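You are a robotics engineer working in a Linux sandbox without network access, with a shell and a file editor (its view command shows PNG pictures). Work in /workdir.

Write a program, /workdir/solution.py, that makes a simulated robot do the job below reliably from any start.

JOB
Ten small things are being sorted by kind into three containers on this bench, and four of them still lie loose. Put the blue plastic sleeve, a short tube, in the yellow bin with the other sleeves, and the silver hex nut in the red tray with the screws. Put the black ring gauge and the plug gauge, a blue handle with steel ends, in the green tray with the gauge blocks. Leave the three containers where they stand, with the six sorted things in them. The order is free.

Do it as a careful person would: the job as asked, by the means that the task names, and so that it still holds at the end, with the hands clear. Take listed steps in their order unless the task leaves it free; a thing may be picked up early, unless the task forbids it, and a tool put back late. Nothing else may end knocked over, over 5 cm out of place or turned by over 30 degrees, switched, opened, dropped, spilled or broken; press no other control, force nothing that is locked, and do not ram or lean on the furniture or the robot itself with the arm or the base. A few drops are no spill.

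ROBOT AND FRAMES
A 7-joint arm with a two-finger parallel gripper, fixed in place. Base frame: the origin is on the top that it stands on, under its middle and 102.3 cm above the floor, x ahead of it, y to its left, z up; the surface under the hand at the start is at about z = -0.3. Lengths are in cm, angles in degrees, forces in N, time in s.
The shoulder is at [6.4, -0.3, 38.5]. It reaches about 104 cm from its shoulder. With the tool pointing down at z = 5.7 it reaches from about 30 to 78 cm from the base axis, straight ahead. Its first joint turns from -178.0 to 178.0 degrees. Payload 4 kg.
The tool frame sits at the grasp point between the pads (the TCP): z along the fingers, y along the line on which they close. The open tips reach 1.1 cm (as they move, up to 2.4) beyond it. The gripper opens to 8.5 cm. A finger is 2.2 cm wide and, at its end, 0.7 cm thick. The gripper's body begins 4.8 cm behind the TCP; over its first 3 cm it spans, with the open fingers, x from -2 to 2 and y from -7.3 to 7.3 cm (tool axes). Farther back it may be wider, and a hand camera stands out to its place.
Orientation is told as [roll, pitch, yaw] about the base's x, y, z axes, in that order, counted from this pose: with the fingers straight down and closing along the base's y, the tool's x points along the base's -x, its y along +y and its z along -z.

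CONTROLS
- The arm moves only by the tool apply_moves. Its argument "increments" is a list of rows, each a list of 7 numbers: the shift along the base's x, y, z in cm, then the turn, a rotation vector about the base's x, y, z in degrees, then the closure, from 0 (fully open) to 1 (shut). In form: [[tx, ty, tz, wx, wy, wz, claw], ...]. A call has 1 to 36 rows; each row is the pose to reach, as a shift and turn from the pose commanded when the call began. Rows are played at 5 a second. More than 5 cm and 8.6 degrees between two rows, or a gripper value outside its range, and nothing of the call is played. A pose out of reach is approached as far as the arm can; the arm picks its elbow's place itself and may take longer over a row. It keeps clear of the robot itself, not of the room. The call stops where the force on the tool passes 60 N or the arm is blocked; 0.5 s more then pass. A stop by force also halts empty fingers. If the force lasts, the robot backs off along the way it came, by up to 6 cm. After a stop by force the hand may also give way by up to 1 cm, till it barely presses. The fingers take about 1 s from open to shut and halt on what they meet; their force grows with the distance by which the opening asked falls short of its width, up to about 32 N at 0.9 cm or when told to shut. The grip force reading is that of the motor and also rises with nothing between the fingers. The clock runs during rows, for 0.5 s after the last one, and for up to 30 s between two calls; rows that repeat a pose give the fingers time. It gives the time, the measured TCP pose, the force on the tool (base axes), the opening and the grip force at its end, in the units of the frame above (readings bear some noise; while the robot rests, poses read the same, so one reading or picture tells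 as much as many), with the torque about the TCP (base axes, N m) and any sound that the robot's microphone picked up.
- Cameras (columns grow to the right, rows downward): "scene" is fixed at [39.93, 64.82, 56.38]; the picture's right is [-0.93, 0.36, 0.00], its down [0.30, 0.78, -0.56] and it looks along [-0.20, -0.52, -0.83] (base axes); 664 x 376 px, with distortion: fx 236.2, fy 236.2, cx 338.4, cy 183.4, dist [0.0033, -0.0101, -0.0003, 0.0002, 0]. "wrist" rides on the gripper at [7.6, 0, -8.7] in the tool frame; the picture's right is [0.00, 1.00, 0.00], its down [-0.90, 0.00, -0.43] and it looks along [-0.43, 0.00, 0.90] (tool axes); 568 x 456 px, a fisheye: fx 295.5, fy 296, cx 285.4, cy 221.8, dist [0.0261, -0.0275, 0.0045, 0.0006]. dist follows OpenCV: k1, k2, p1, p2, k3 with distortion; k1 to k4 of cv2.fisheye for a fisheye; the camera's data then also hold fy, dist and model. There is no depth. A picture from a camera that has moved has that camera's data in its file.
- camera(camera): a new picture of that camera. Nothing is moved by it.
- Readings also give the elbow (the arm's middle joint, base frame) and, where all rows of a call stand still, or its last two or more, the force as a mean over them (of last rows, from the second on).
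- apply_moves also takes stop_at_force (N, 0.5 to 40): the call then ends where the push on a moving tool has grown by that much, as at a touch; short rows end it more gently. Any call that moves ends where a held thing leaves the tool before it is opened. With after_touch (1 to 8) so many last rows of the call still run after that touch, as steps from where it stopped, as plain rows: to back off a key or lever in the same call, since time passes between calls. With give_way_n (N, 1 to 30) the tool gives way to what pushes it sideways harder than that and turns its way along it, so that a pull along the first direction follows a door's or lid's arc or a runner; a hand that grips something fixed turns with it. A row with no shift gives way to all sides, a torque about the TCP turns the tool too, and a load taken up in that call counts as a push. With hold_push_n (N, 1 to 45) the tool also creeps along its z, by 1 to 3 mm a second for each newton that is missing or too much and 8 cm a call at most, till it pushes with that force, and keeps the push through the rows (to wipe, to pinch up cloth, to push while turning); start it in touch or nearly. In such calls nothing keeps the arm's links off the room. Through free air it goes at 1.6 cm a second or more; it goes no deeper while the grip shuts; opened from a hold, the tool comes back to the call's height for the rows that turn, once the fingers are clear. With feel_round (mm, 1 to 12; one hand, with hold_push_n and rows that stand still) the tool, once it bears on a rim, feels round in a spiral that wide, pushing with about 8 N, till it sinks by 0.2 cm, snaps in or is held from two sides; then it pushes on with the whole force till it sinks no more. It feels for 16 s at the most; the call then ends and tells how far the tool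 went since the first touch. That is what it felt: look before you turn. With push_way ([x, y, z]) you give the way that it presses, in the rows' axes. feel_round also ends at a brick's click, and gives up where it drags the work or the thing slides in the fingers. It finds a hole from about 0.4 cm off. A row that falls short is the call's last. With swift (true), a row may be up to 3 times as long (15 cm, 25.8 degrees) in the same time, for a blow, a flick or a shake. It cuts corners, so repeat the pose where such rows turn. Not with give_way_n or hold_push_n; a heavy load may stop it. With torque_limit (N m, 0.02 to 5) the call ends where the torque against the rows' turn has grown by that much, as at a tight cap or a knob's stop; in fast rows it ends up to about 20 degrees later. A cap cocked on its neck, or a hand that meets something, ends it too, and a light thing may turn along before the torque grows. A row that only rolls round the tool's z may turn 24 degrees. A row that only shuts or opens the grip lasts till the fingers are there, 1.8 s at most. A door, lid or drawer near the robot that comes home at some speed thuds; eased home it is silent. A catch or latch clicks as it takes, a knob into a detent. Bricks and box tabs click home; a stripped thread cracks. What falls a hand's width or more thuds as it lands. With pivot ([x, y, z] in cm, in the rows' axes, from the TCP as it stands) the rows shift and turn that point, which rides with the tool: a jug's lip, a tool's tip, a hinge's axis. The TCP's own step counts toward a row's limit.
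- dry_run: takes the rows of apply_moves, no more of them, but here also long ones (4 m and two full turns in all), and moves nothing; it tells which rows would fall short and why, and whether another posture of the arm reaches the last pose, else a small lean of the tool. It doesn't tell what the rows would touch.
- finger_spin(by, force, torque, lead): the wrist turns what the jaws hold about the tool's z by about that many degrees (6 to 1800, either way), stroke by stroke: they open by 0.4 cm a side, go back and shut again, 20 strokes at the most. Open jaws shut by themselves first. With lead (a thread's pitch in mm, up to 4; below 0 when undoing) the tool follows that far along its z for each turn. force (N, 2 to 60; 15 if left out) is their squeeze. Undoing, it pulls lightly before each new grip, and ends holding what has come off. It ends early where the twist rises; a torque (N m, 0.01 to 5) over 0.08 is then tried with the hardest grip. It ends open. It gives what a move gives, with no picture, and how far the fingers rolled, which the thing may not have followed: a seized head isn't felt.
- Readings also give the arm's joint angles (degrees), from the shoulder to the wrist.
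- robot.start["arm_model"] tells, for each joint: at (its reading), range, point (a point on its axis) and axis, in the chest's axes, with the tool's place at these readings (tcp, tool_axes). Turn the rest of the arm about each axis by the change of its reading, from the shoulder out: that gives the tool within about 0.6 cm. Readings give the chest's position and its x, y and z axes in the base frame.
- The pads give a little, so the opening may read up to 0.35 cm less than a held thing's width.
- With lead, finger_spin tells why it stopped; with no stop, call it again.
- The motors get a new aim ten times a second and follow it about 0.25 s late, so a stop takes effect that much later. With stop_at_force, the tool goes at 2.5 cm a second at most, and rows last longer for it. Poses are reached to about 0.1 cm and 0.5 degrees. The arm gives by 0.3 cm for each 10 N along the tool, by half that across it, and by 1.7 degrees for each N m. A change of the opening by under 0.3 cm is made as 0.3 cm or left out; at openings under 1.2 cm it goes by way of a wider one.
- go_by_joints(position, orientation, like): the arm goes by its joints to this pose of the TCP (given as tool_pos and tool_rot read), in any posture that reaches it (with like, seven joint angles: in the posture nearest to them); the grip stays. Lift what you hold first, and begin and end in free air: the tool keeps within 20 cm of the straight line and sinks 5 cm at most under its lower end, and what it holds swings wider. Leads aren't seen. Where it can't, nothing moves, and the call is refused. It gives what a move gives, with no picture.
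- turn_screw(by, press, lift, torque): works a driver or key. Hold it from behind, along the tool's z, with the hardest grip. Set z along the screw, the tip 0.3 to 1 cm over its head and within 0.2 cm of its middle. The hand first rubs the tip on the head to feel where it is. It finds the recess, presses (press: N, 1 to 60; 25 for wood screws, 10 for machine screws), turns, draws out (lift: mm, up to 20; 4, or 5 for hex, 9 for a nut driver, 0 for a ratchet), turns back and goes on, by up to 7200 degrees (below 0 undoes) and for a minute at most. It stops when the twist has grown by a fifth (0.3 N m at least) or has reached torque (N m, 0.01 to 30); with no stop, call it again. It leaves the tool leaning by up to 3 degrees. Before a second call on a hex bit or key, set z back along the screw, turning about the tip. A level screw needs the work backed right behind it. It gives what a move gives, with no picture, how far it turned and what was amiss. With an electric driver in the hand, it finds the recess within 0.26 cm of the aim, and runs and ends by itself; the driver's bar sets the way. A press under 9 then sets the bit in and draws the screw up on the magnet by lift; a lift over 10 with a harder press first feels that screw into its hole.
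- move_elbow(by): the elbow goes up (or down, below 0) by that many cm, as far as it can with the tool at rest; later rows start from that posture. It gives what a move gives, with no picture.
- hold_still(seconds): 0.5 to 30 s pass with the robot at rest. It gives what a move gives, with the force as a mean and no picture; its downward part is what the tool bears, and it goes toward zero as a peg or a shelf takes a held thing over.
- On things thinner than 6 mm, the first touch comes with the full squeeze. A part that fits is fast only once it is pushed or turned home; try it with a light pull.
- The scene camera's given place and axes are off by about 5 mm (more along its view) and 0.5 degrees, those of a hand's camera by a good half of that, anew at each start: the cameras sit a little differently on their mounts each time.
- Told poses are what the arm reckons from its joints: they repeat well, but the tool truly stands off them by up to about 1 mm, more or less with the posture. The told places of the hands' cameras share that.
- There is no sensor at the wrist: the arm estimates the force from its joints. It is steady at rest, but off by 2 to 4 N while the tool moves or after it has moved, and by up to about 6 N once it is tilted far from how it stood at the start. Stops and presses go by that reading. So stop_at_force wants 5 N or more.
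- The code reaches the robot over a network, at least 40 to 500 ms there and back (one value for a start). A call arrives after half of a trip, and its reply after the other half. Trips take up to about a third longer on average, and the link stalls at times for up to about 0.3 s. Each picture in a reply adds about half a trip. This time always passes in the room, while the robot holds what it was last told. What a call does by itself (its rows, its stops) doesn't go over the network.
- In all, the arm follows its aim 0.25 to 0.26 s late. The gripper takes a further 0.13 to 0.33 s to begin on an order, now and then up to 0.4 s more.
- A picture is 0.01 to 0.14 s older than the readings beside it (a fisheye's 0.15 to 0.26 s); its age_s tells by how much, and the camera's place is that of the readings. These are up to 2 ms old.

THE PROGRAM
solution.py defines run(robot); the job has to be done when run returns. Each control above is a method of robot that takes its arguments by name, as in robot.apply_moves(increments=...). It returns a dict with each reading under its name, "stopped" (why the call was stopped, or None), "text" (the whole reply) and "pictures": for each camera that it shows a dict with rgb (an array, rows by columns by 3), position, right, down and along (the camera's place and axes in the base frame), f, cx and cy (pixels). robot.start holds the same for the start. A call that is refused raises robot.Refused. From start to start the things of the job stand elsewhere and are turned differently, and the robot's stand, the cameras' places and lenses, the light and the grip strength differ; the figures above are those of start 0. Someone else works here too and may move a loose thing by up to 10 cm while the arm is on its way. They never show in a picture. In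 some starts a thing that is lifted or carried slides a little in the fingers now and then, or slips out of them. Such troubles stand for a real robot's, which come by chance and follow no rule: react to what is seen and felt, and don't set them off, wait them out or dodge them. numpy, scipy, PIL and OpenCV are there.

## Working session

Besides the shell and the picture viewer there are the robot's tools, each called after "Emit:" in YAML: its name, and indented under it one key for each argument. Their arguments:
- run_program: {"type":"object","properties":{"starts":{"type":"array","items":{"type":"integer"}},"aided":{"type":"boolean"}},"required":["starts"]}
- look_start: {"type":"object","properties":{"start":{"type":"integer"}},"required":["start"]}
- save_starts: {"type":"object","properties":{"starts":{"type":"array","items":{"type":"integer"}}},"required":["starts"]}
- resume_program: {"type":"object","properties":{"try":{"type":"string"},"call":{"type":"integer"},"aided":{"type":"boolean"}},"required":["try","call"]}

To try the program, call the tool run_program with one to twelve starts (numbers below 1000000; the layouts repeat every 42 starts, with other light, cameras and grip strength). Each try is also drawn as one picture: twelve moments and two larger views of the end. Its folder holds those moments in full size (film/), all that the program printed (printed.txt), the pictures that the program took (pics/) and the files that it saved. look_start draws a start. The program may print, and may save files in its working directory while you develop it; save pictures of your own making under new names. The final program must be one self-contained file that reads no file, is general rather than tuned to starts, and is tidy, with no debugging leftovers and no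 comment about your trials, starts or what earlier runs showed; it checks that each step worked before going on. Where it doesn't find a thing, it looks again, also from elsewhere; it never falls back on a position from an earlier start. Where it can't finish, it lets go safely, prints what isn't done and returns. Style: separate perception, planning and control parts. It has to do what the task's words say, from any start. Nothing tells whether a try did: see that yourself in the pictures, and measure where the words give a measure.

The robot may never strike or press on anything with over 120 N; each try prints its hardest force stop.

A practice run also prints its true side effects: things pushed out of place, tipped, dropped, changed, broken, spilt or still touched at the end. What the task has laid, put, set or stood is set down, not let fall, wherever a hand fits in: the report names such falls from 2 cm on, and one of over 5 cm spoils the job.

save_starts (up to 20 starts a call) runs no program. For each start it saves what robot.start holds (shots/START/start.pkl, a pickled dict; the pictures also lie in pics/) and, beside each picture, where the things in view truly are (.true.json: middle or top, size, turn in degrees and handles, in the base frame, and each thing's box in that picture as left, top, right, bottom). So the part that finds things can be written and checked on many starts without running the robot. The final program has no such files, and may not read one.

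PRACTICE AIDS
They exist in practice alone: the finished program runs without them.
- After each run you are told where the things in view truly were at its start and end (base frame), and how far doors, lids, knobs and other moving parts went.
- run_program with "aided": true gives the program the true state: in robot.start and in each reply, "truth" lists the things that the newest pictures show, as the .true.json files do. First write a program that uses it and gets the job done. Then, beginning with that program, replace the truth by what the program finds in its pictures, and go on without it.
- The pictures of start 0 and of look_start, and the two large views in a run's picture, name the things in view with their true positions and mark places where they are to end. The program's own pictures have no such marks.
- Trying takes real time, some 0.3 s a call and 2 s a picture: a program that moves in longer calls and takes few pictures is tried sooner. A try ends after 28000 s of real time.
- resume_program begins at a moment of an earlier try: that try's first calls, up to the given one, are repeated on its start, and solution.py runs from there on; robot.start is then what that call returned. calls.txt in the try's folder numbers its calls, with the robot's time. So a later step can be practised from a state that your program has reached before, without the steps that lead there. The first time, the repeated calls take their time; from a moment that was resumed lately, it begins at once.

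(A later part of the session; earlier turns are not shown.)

```bash
cd /workdir/dev && sed -n 1,420p p1_perception.py
```

```text
# =============================================================================
# Perception
# =============================================================================

WORK_RADIUS = 120.0
AROUND = np.array([[1, 0, 0], [-1, 0, 0], [0, 1, 0], [0, -1, 0]])


def colour_masks(rgb):
    """Which pixels have each of the colours that the things of the job have."""
    hue, saturation, value = cv2.split(cv2.cvtColor(cv2.GaussianBlur(rgb, (0, 0), 0.7), cv2.COLOR_RGB2HSV))
    chroma = saturation * value

    def hues(middle, spread):
        return np.abs(wrap(hue - middle, 360)) < spread

    vivid = {"yellow": hues(47, 13) & (saturation + 1.6 * chroma > 1.05),
             "red": hues(0, 17) & (saturation > 0.2) & (chroma > 0.1),
             "green": hues(135, 45) & (saturation > 0.2) & (chroma > 0.06),
             "blue": hues(218, 20) & (saturation > 0.22) & (chroma > 0.09)}
    # In the yellow light within the bin, the sides of a blue thing look dark and colourless.
    warm = vivid["yellow"] | vivid["red"]
    shaded = ndimage.binary_fill_holes(warm | vivid["blue"]) & ~warm & (value < 0.55)
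    vivid["blue"] = ndimage.binary_propagation(vivid["blue"], mask=vivid["blue"] | shaded)
    masks = {name: ndimage.binary_fill_holes(mask) for name, mask in vivid.items()}
    return {**masks, "grey": (saturation < 0.25) | (value < 0.22)}


def edge_field(lab, blur):
    """Edges as vectors: their angle is twice the gradient's, their length from 0 (none) to 1 (stark)."""
    smooth = cv2.GaussianBlur(lab, (0, 0), blur)
    dx, dy = (cv2.Scharr(smooth, -1, *order, scale=np.hypot(blur, 1.0) / 32) for order in ((1, 0), (0, 1)))
    doubled = np.dstack([(dx * dx - dy * dy).sum(axis=2), (2 * dx * dy).sum(axis=2)])
    slope = np.sqrt(np.linalg.norm(doubled, axis=2, keepdims=True)) + 1e-6
    return doubled / (slope * (slope + 4.0))


def sample(image, pixels):
    """An image's values at a table of pixel places; 0 outside it."""
    return cv2.remap(np.asarray(image, np.float32), np.asarray(pixels, np.float32), None, cv2.INTER_LINEAR)


def sight_blocked(camera, points, solids, margin):
    """Whether solids stand between a camera and points."""
    blocked = np.zeros(points.shape[:-1], bool)
    for share in np.linspace(0.1, 0.95, 20) ** 2:
        blocked |= distance_to_solids(solids, points + share * (camera - points)) < margin
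    return blocked


def level_grid(middle, half_x, half_y, step):
    """Points in rows (y) and columns (x) on the level plane through a middle point."""
    x, y = np.meshgrid(np.arange(-half_x, half_x + step / 2, step), np.arange(-half_y, half_y + step / 2, step))
    return middle + np.dstack([x, y, np.zeros_like(x)])


def blobs_as_solids(mask, grid, least_cells, margin, bottom, top):
    """A rounded block around each blob of a mask over a level grid."""
    labels, count = ndimage.label(ndimage.binary_dilation(mask, iterations=2))
    solids = []
    for label in range(1, count + 1):
        points = grid[mask & (labels == label)]
        if len(points) >= least_cells:
            (x, y), size, angle = cv2.minAreaRect(np.float32(points[:, :2]))
            half_x, half_y = np.array(size) / 2 + margin
            solids.append(Solid(x, y, angle * DEG, half_x, half_y, min(0.7 * min(half_x, half_y), 2.5), bottom, top))
    return solids


class Picture:
    """A camera's picture, with its geometry, its colours and edges, and what the robot hides in it."""

    def __init__(self, data, robot_spheres):
        self.position = np.array(data["position"], float)
        self.axes = np.column_stack([data["right"], data["down"], data["along"]])
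        self.focal = np.array([data["f"], data["fy"]], np.float32)
        self.centre = np.array([data["cx"], data["cy"]], np.float32)
        self.distortion = [float(value) for value in data["dist"]]
        self.from_hand = data["model"] == "fisheye"
        rgb = np.asarray(data["rgb"], np.float32) / 255
        self.lab = cv2.cvtColor(rgb, cv2.COLOR_RGB2Lab)
        self.colours = colour_masks(rgb)
        self.size = rgb.shape[1::-1]
        self.sparse_rays = self.rays(np.dstack(np.meshgrid(*(np.arange(1.5, side, 4) for side in self.size))))
        self.usable = self.unhidden(robot_spheres)
        self.layers = {}

    def project(self, points):
        x, y, z = np.moveaxis(np.float32((points - self.position) @ self.axes), -1, 0)
        if self.from_hand:
            aside = np.hypot(x, y) + 1e-6
            angle = np.minimum(np.arctan2(aside, z), 1.5)
            scale = angle * np.polyval(np.float32([*self.distortion[::-1], 1]), angle ** 2) / aside
            return np.stack([x * scale, y * scale], axis=-1) * self.focal + self.centre
        k1, k2, p1, p2, k3 = self.distortion
        depth = np.maximum(z, np.hypot(x, y) / 2.2 + 1e-6)
        x, y = x / depth, y / depth
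        square = x * x + y * y
        scale = 1 + square * (k1 + square * (k2 + square * k3)) + 2 * (p1 * y + p2 * x)
        return np.stack([x * scale + p2 * square, y * scale + p1 * square], axis=-1) * self.focal + self.centre

    def rays(self, pixels):
        undistort = cv2.fisheye.undistortPoints if self.from_hand else cv2.undistortPoints
        flat = np.float64((pixels - self.centre) / self.focal).reshape(-1, 1, 2)
        flat = undistort(flat, np.eye(3), np.array(self.distortion))[:, 0]
        rays = np.column_stack([flat, np.ones(len(flat))]) @ self.axes.T
        return (rays / np.linalg.norm(rays, axis=1, keepdims=True)).reshape(*pixels.shape[:-1], 3)

    def at_height(self, rays, z):
        """Where rays come down to a height; far away for those that don't."""
        return self.position + rays * (z - self.position[2]) / np.minimum(rays[..., 2:], -0.02)

    def pixel_size(self, points):
        return np.linalg.norm(points - self.position, axis=-1) / self.focal[0]

    def slant(self, point):
        """How far from straight down the camera looks at a point."""
        offset = self.position - point
        return np.arctan2(np.linalg.norm(offset[:2]), offset[2])

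    def unhidden(self, spheres):
        """A mask of the pixels within the lens's circle that see past the robot."""
        offsets = spheres[:, :3] - self.position
        grazing = np.sum(offsets ** 2, axis=1) - (1.2 * spheres[:, 3] + 0.25) ** 2
        apart = grazing > 16.0  # the others stand for the camera's own housing
        hidden = (self.sparse_rays @ offsets[apart].T > np.sqrt(grazing[apart])).any(axis=2)
        hidden |= self.sparse_rays @ self.axes[:, 2] < np.cos(62 * DEG)
        return cv2.resize(np.float32(~hidden), self.size) * self.clear_of(STAND, 0.8)

    def clear_of(self, solids, margin):
        """A mask of the pixels that see past some solids."""
        blocked = sight_blocked(self.position, self.at_height(self.sparse_rays, -1.0), solids, margin)
        return cv2.resize(np.float32(~blocked), self.size)

    def shows(self, points, mask=True):
        """Whether points fall within a mask, or the whole picture, and aren't behind the robot."""
        columns, rows = np.moveaxis(self.project(points), -1, 0)
        return ndimage.map_coordinates(self.usable * mask, [rows, columns], order=0) > 0.5

    def read(self, name, blur, pixels):
        """The edge field or a colour's mask at a table of pixel places, blurred by so many pixels."""
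        scale = min(1.4 / blur, 1.0)
        if (name, blur) not in self.layers:
            image = cv2.resize(self.lab if name == "edges" else np.float32(self.colours[name]), None,
                               fx=scale, fy=scale, interpolation=cv2.INTER_AREA)
            layer = edge_field(image, blur * scale) if name == "edges" else cv2.GaussianBlur(image, (0, 0), blur * scale)
            self.layers[name, blur] = np.int16(layer * 1000)
        return cv2.remap(self.layers[name, blur], np.float32((pixels + 0.5) * scale - 0.5), None, cv2.INTER_LINEAR) / 1000

    def edge_support(self, starts, ends, blur):
        """How well the picture's edges run along short lines, given by the pixels of their ends."""
        dx, dy = np.moveaxis(ends - starts, -1, 0)
        edges = self.read("edges", blur, (starts + ends) / 2)
        return (edges[..., 0] * (dy * dy - dx * dx) - edges[..., 1] * 2 * dx * dy) / (dx * dx + dy * dy + 1e-9)


def hand_camera_error(picture, tool, opening):
    """How far the hand camera sits off its told place, in the tool frame, judged by the pads' edges."""
    side, tip, front = opening / 2, tip_reach(opening), PAD_HALF_WIDTH
    rubber, back, root = side + 0.17, side + 0.75, tip - PAD_LENGTH
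    lines = [[(front, rubber, tip), (front, rubber, root), (front, back, root), (front, back, tip),
              (front, side, tip), (-front, side, tip), (-front, side, tip - 2)]] * np.array([[[1, 1, 1]], [[1, -1, 1]]])
    marks = np.linspace(lines[:, :-1], lines[:, 1:], 7)
    error = np.zeros(3)
    for step, count, blur in ((0.1, 8, 1.4), (0.03, 4, 0.7)):
        errors = error + np.column_stack(combinations(*[np.arange(-count, count + 1) * step] * 3))
        starts, ends = (picture.project(tool.position + (points.reshape(-1, 3) - errors[:, None]) @ tool.axes.T)
                        for points in (marks[:-1], marks[1:]))
        error = errors[picture.edge_support(starts, ends, blur).mean(axis=1).argmax()]
    return error


class Outline:
    """The edges of a convex thing, in short pieces, for matching against pictures."""

    def __init__(self, corners, spacing, colour, symmetry, holes=(), least_slant=0.0):
        """symmetry is the least turn that leaves the thing as it was; holes are (polygon, normal) on its faces."""
        self.colour, self.symmetry, self.least_slant = colour, symmetry, least_slant
        self.size = np.linalg.norm(corners[:, :2], axis=1).max()
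        hull = ConvexHull(corners)
        edges = [(a, b, normal, normal) for polygon, normal in holes for a, b in zip(polygon, np.roll(polygon, 1, 0))]
        for face, k in np.ndindex(hull.neighbors.shape):
            other = hull.neighbors[face, k]
            left, right = hull.equations[[face, other], :3]
            a, b = corners[np.delete(hull.simplices[face], k)]
            if other > face and left @ right < 0.999:
                edges.append((a, b, left, right) if np.cross(left, right) @ (b - a) > 0 else (b, a, left, right))
        pieces = []
        for a, b, left, right in edges:
            ends = np.linspace(a, b, max(round(np.linalg.norm(b - a) / spacing), 1) + 1)
            pieces += [(start, end, left, right) for start, end in zip(ends, ends[1:])]
        self.pieces = np.array(pieces).transpose(1, 0, 2)
        bend = np.sum(self.pieces[2] * self.pieces[3], axis=1)
        self.crisp = (bend < 0.85) | (bend > 0.999)  # the others only show as the rim of a round face

    def agreement(self, picture, feet, yaws, slack):
        """For each pose: how well the picture bears it out (up to 1), and the share of the outline in view."""
        starts, ends, left, right = self.pieces[:, None] @ turn("z", yaws).transpose(0, 2, 1)
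        sight = picture.position - feet[:, None] - starts
        sees_left, sees_right = (np.einsum("npk,npk->np", normal, sight) > 0 for normal in (left, right))
        starts, ends = picture.project(starts + feet[:, None]), picture.project(ends + feet[:, None])
        pixels, lengths = (starts + ends) / 2, np.linalg.norm(ends - starts, axis=2) + 1e-6
        dx, dy = np.moveaxis(ends - starts, 2, 0) / lengths
        outward = np.dstack([-dy, dx]) * np.where(sees_left, 1, -1)[..., None]
        usable = sample(picture.usable, pixels)
        rim = lengths * (sees_left != sees_right)
        shown = np.maximum(rim, lengths * (sees_left & self.crisp))

        def mean(values, weights):
            counted = np.maximum((weights * usable).sum(axis=1), 0.7 * weights.sum(axis=1))
            return (values * weights * usable).sum(axis=1) / counted

        blur = 0.7 * 2 ** np.clip(np.round(np.log2(slack / picture.pixel_size(feet[0]))), 0, 4)
        lined_up = mean(picture.edge_support(starts, ends, blur), shown)
        inside, outside = (mean(picture.read(self.colour, blur, pixels + side * (blur + 1) * outward), rim)
                           for side in (-1, 1))
        if self.colour == "grey":  # so is glare on the bench: only the edges tell
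            score = lined_up * np.minimum(0.5 + 1.5 * inside, 1.4)
        else:
            score = 0.4 * lined_up + 0.75 * (inside - outside)
        return score, (shown * usable).sum(axis=1) / shown.sum(axis=1)

    def support(self, pictures, feet, yaws, slack):
        """For each pose, its agreement with several pictures; the sharper and fuller views count more."""
        scores, shares = np.transpose([self.agreement(picture, feet, yaws, slack) for picture in pictures], (1, 0, 2))
        weights = (shares.mean(axis=1) + 1e-3) ** 2 / [picture.pixel_size(feet[0]) ** 2 for picture in pictures]
        return np.average(scores, axis=0, weights=weights)

    def fit(self, pictures, foot, spread):
        """The foot, yaw and score of the best match within about so far of a guess."""
        yaw, step = 0.0, spread / 3
        count = int(np.ceil(self.symmetry / min(1.5 * step / self.size, 20 * DEG)))
        shifts, turns = np.arange(-3, 4) * step, np.linspace(0, self.symmetry, max(count, 1), endpoint=False)
        while True:
            x, y, swing = combinations(shifts, shifts, turns)
            feet = foot + np.column_stack([x, y, np.zeros_like(x)])
            score = self.support(pictures, feet, yaw + swing, max(step, 0.1))
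            foot, yaw = feet[score.argmax()], yaw + swing[score.argmax()]
            if step < 0.07 or score.max() < 0.12:
                return foot, yaw, score.max()
            step /= 2.2
            shifts = np.arange(-2, 3) * step
            turns = 1.5 * shifts / self.size if self.symmetry else [0]


@functools.cache
def container_outline(name):
    kind = CONTAINERS[name]
    back, front, (cut_length, cut_height) = -kind.length / 2, kind.length / 2, kind.bevel
    profile = {(back, 0), (front, 0), (front, kind.height - cut_height), (front - cut_length, kind.height),
               (back, kind.height)}
    corners = np.array([(x, side * kind.width / 2, z) for x, z in profile for side in (-1, 1)])
    return Outline(corners, 2.0, kind.colour, 2 * np.pi if cut_length else np.pi)


@functools.cache
def bottle_outline():
    """The outline of the bottle's body, which its head hides from straight above."""
    spokes = turn("z", np.arange(20) * 18 * DEG)[:, :, 0]
    oval = np.sign(spokes) * np.abs(spokes) ** 0.75
    corners = np.vstack([oval * [half_x, half_y, 0] + UP * z for z, half_x, half_y in BOTTLE_BODY])
    return Outline(corners, 2.0, "yellow", np.pi, least_slant=17 * DEG)


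@functools.cache
def part_outline(name, lying):
    """The outline of a part; of the plug gauge, that of its handle."""
    kind, part = PARTS[name], Part(name, np.zeros(3), 0.0, lying)
    frame = np.roll(np.eye(3), 1, axis=0) if lying else np.eye(3)
    spokes = turn("z", np.linspace(0, 2 * np.pi, kind.sides or 20, endpoint=False))[:, :, 0] @ frame.T
    length = PLUG_HANDLE_LENGTH if name == "plug gauge" else kind.length
    faces = [(part.middle + normal * length / 2, normal) for normal in (frame[:, 2], -frame[:, 2])]
    corners = np.vstack([middle + spokes * part.radius for middle, _ in faces])
    holes = [(middle + spokes * kind.bore / 2, normal) for middle, normal in faces if kind.bore]
    symmetry = np.pi if lying else 2 * np.pi / kind.sides if kind.sides else 0
    return Outline(corners, max(length / 4, 0.5), kind.colour, symmetry, holes)


def blob_places(picture, colour, z, least_area):
    """Where the blobs of a colour would lie at a height."""
    count, _, stats, middles = cv2.connectedComponentsWithStats(np.uint8(picture.colours[colour] * picture.usable))
    places = picture.at_height(picture.rays(np.nan_to_num(middles)), z)
    areas = stats[:, cv2.CC_STAT_AREA] * picture.pixel_size(places) ** 2
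    return [places[k] for k in range(1, count) if areas[k] > least_area and stats[k, cv2.CC_STAT_AREA] > 15]


def round_places(picture, radii, z, most):
    """Where, at a height, edges run most nearly around circles of the given radii."""
    step, reach = 0.25, min(1.8 * (picture.position[2] - z), 75.0)
    ahead = picture.axes[:, 2] * [1, 1, 0] * reach / 2
    grid = level_grid([*picture.position[:2], z] + ahead, reach, reach, step)
    pixels = picture.project(grid)
    edges = edge_field(sample(picture.lab, pixels), 0.6) * cv2.erode(sample(picture.usable, pixels), None)[..., None]
    x, y, _ = np.moveaxis(level_grid(np.zeros(3), 3.5, 3.5, step), 2, 0)
    weights = sum(np.exp(-((np.hypot(x, y) - radius) / 0.25) ** 2) for radius in radii)
    response = sum(cv2.filter2D(edges[..., k], -1, weights * wave(2 * np.arctan2(y, x)) / weights.sum())
                   for k, wave in enumerate((np.cos, np.sin)))
    peaks = (response == cv2.dilate(response, np.ones((11, 11)))) & (response > 0.1)
    return list(grid[peaks][np.argsort(-response[peaks])[:most]])


def matches(outline, pictures, guesses, bench_z, least_score):
    """The feet and yaws of the good fits near some guesses, best first, each from the nearest pictures of it."""
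    fits = []
    for guess in guesses:
        showing = [picture for picture in pictures if picture.slant(guess) >= outline.least_slant
                   and picture.shows(guess + 0.5 * outline.size * AROUND).sum() > 1]
        showing.sort(key=lambda picture: picture.pixel_size(guess))
        done = any(np.linalg.norm((foot - guess)[:2]) < 0.3 * outline.size for foot, _, _ in fits)
        if showing and not done and np.linalg.norm(guess) < WORK_RADIUS:
            foot, yaw, _ = outline.fit(showing[:4], np.array([*guess[:2], bench_z]), 0.65 * outline.size)
            # Judged loosely, as the cameras' places and the bench's height may be a little off.
            fits.append((foot, yaw, outline.support(showing[:4], foot[None], [yaw], 1.2)[0]))
    log('   match', outline.colour, [(f[0][:2].round(1).tolist(), round(float(f[2]), 2)) for f in fits])  #DBG
    found = []
    for foot, yaw, score in sorted(fits, key=lambda fit: -fit[2]):
        if score > least_score and all(np.linalg.norm(foot - better) > 1.5 * outline.size for better, _ in found):
            found.append((foot, yaw))
    return found


def find_container(name, pictures, bench_z, known):
    """The container that best fits the pictures, starting from the newest one and from what is known."""
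    kind = CONTAINERS[name]
    guesses = blob_places(pictures[-1], kind.colour, bench_z + kind.height / 2, 50) + ([known.foot] if known else [])
    found = matches(container_outline(name), pictures, guesses, bench_z, 0.45)
    return Container(name, *found[0]) if found else None


def find_bottles(pictures, bench_z, known, containers):
    """Solids for whatever looks like the spray bottle."""
    guesses = [np.array([bottle.x, bottle.y, bench_z + 10]) for bottle in known]
    guesses += [place for place in blob_places(pictures[-1], "yellow", bench_z + 10, 25)
                if all(container.depth_inside(place) < -4 for container in containers)]
    return [BOTTLE._replace(x=foot[0], y=foot[1], yaw=yaw)
            for foot, yaw in matches(bottle_outline(), pictures, guesses, bench_z, 0.33)
            if all(container.depth_inside(foot) < -4 for container in containers)]


def find_again(part, picture):
    """A part as a close picture shows it, or None if it isn't about where it was; as it was if it is hidden."""
    outline = part_outline(part.name, part.lying)
    _, share = outline.agreement(picture, part.foot[None], [part.yaw], 0.1)
    if share[0] < 0.5:
        log('   again hidden', share)  #DBG
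        return part
    foot, yaw, score = outline.fit([picture], part.foot, 1.0)
    turned = part.lying and abs(wrap(yaw - part.yaw, np.pi)) > 7 * DEG
    log('   again', share.round(2), round(score, 2), (foot - part.foot).round(2), round(wrap(yaw - part.yaw, np.pi) / DEG))  #DBG
    if score < 0.4 or turned or np.linalg.norm(foot - part.foot) > 0.9:
        return None
    return replace(part, foot=foot)


def find_load(container, picture):
    """Blocks around whatever breaks the evenness of a container's floor, and around what can't be seen of it."""
    kind = container.kind
    local = level_grid(UP * kind.floor, kind.length / 2 - 1.8, kind.width / 2 - 1.8, 0.2)
    floor = container.to_base(local)
    starkness = np.linalg.norm(picture.read("edges", 0.7, picture.project(floor)), axis=2)
    shown = picture.shows(floor)
    taken = shown & (starkness > 0.5) & ~sight_blocked(picture.position, floor, container.walls(), 1.2)
    return [solid for mask in (taken, ~shown)
            for solid in blobs_as_solids(mask, local, 40, 0.0, kind.floor, kind.floor + kind.contents_height)]


def find_tall_things(pictures, bench_z, explained):
    """Blocks over the spots where some picture shows a coloured thing standing and none shows it bare."""
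    grid = level_grid(UP * bench_z, WORK_RADIUS, WORK_RADIUS, 1.0)
    possible, witnesses = np.ones(grid.shape[:2], bool), np.zeros(grid.shape[:2], int)
    for picture in pictures:
        vivid = np.any([mask for name, mask in picture.colours.items() if name != "grey"], axis=0)
        vivid = ndimage.binary_dilation(vivid, iterations=3 if picture.from_hand else 7)
        probes = grid[possible][:, None] + np.outer([1.5, 4.0, 7.0, 10.0], UP)
        shown = picture.shows(probes, picture.clear_of(explained, 2.0)) & (picture.pixel_size(probes) < 0.45)
        coloured = picture.shows(probes, vivid) & shown
        witnesses[possible] += coloured.sum(axis=1) > 2
        possible[possible] = (coloured | ~shown).all(axis=1)
    return blobs_as_solids(possible & (witnesses > 1), grid, 15, 1.5, bench_z, BOTTLE.top)


Sighting = namedtuple("Sighting", "part certainty pixel_size")


class Scene:
    """What is known of the bench and the things on it."""

    SHARP = 0.2  # the coarsest size of a pixel at which a part isn't missed

    def __init__(self):
        self.bench_z = -0.3  # a rough guess, till the bench has been felt
        self.survey = []
        self.containers = {}
        self.bottles = []
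        self.tall_things = []
        self.sightings = []
        self.first_places = []  # solids where the parts lay before any was moved

    # ---- learning from pictures ----

    def add_to_survey(self, picture):
        self.survey.append(picture)
        self.containers = self.find_containers()
        self.find_obstacles()
        self.notice_parts(picture)
        for one in self.survey:
            one.layers.clear()

    def find_containers(self):
        found = [find_container(name, self.survey, self.bench_z, self.containers.get(name)) for name in CONTAINERS]
        return {container.name: container for container in found if container}

    def find_obstacles(self):
        for container in self.containers.values():
            steepest = min(self.survey, key=lambda picture: picture.slant(container.foot) + (not picture.from_hand))
            container.load = find_load(container, steepest)
        self.bottles = find_bottles(self.survey, self.bench_z, self.bottles, self.containers.values())
        explained = [container.block() for container in self.containers.values()] + self.bottles
        self.tall_things = find_tall_things(self.survey, self.bench_z, explained)
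```

```bash
cd /workdir/dev && sed -n 421,900p p1_perception.py
```

```text
    def close_survey(self, z):
        """Fits all things once more, now that the bench's height is known."""
        self.bench_z = z
        for container in self.containers.values():
            container.foot[2] = z
        self.containers.update(self.find_containers())
        self.find_obstacles()
        self.sightings = [old._replace(part=replace(old.part, foot=self.resting_point(old.part.foot)))
                          for old in self.sightings]
        self.first_places = self.part_solids()
        self.survey.clear()

    def update(self, picture):
        if picture.from_hand:
            for container in self.containers.values():
                self.follow_container(container, picture)
        self.notice_parts(picture)

    def follow_container(self, known, picture):
        """Notes where a container now stands, if a picture clearly shows that it has been moved."""
        def agreement(container):
            return np.ravel(container_outline(known.name).agreement(picture, container.foot[None], [container.yaw], 0.3))

        score, share = agreement(known)
        log('   box', known.name, round(score, 2), round(share, 2))  #DBG
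        found = share > 0.5 and score < 0.45 and find_container(known.name, [picture], self.bench_z, known)
        if found and agreement(found)[0] > max(score + 0.25, 0.5) and np.linalg.norm(found.foot - known.foot) < 20:
            log('MOVED', known.name, known.foot.round(1), found.foot.round(1), agreement(found).round(2))  #DBG
            known.foot, known.yaw = found.foot, known.yaw + wrap(found.yaw - known.yaw, np.pi)

    def notice_parts(self, picture):
        """Replaces the sightings whose places a picture shows well enough by those that it gives."""
        def superseded(old):
            return (picture.pixel_size(old.part.foot) < max(1.1 * old.pixel_size, 0.14)
                    and self.in_plain_view(picture, old.part.spheres()[:, :3], old.part.name).all())

        self.sightings = [old for old in self.sightings if not superseded(old)]
        for place in blob_places(picture, "blue", self.bench_z + 1.8, 4.0):
            self.weigh(picture, place, ["sleeve", "plug gauge"], 3.0)
        for name in ("ring gauge", "hex nut"):
            kind = PARTS[name]
            radii = np.array([kind.diameter, kind.bore]) * (0.46 if kind.sides else 0.5)
            for place in round_places(picture, radii, self.bench_z + kind.length, 7):
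                self.weigh(picture, place, [name], 1.5)

    def weigh(self, picture, place, names, spread):
        """Notes the part that best explains a picture at a place, unless it is something else that lies there."""
        if np.linalg.norm(place) > WORK_RADIUS:
            return
        options = []
        for name, fallen in itertools.product(names, (False, True)):
            if name == "plug gauge" and fallen:
                continue
            lying, grey = fallen or name == "plug gauge", PARTS[name].colour == "grey"
            foot, yaw, score = part_outline(name, lying).fit([picture], self.resting_point(place), spread)
            part = self.settled(Part(name, foot, yaw, lying))
            if score > 0.3 and abs(part.foot[2] - foot[2]) > 0.2:
                foot, yaw, score = part_outline(name, lying).fit([picture], part.foot, 1.0)
                part = replace(part, foot=foot, yaw=yaw)
            if score > 0.5 and grey:
                others = self.clutter + self.part_solids(name) + sum((c.contents for c in self.containers.values()), [])
                score -= 0.3 * sight_blocked(picture.position, part.middle[None], others, 0.3)[0]
            options.append((score - fallen * (0.22 if grey else 0.05), part))
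        score, part = max(options, key=lambda option: option[0])
        if score > 0.52:
            log('   saw', part.name, part.foot.round(2), round(part.yaw / DEG), 'lying' * part.lying, round(score, 2), 'px', picture.pixel_size(part.foot).round(2))  #DBG
            self.sightings.append(Sighting(part, score - picture.pixel_size(part.foot), picture.pixel_size(part.foot)))

    def forget(self, name, near=None):
        self.sightings = [old for old in self.sightings if old.part.name != name
                          or (near is not None and np.linalg.norm(old.part.foot - near) > 4.0)]

    def expect(self, part):
        """Takes a part to lie where it was put, till a picture tells."""
        self.forget(part.name)
        self.sightings.append(Sighting(part, 0.0, self.SHARP))

    # ---- questions ----

    @property
    def clutter(self):
        return self.tall_things + self.bottles

    @property
    def best_sightings(self):
        return {sighting.part.name: sighting for sighting in sorted(self.sightings, key=lambda one: one.certainty)}

    @property
    def parts(self):
        return {name: sighting.part for name, sighting in self.best_sightings.items()}

    def part_solids(self, ignore=None):
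        return [solid for part in self.parts.values() if part.name != ignore for solid in part.solids()]

    def solids(self, ignore=None):
        return self.clutter + self.part_solids(ignore) + sum((c.solids() for c in self.containers.values()), [])

    def blocks(self):
        """All things on the bench, with the containers as closed blocks."""
        return self.clutter + self.part_solids() + [container.block() for container in self.containers.values()]

    def resting_point(self, point):
        floors = [container.floor_z for container in self.containers.values() if container.depth_inside(point) > 0]
        return np.array([point[0], point[1], max(floors, default=self.bench_z)])

    def settled(self, part):
        """A part at the height at which it would come to rest; across a tray's wall, it leans on the rim."""
        foot, spheres, perch = self.resting_point(part.foot), part.spheres(), 0.0
        for container in self.containers.values():
            rim = container.foot[2] + container.kind.height - foot[2]
            across = container.depth_inside(np.vstack([foot, spheres[:, :3]])) + container.kind.wall / 2
            across *= np.sign(across[0])
            low_end, overhang = (across[1:] + spheres[:, 3]).max(), (spheres[:, 3] - across[1:]).max()
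            if overhang > 0.6 and rim < 3.0:
                perch = rim * (1 - across[0] / low_end)
        return replace(part, foot=foot + UP * perch, perch=perch)

    def in_plain_view(self, picture, points, ignore=None):
        around = points[:, None] + 2.0 * AROUND
        return picture.shows(around).all(axis=1) & ~sight_blocked(picture.position, points, self.solids(ignore), 1.0)

    def beyond_known_bench(self, points):
        """How far points lie outside the span of the robot's stand, the containers and the parts."""
        known = [solid for solid in STAND + self.solids() + self.first_places if solid not in self.clutter]
        hull = cv2.convexHull(np.float32([(solid.x, solid.y) for solid in known]))
        return np.array([-cv2.pointPolygonTest(hull, (float(x), float(y)), True) for x, y, _ in points])

    def is_sorted(self, part):
        spheres = part.spheres()
        return np.all(self.containers[part.kind.home].depth_inside(spheres[:, :3]) > spheres[:, 3] - 0.6)

    def more_to_come(self, part):
        """Whether another part still needs room in the same container."""
        return any(other.name != part.name and other.kind.home == part.kind.home and not self.is_sorted(other)
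                   for other in self.parts.values())
```

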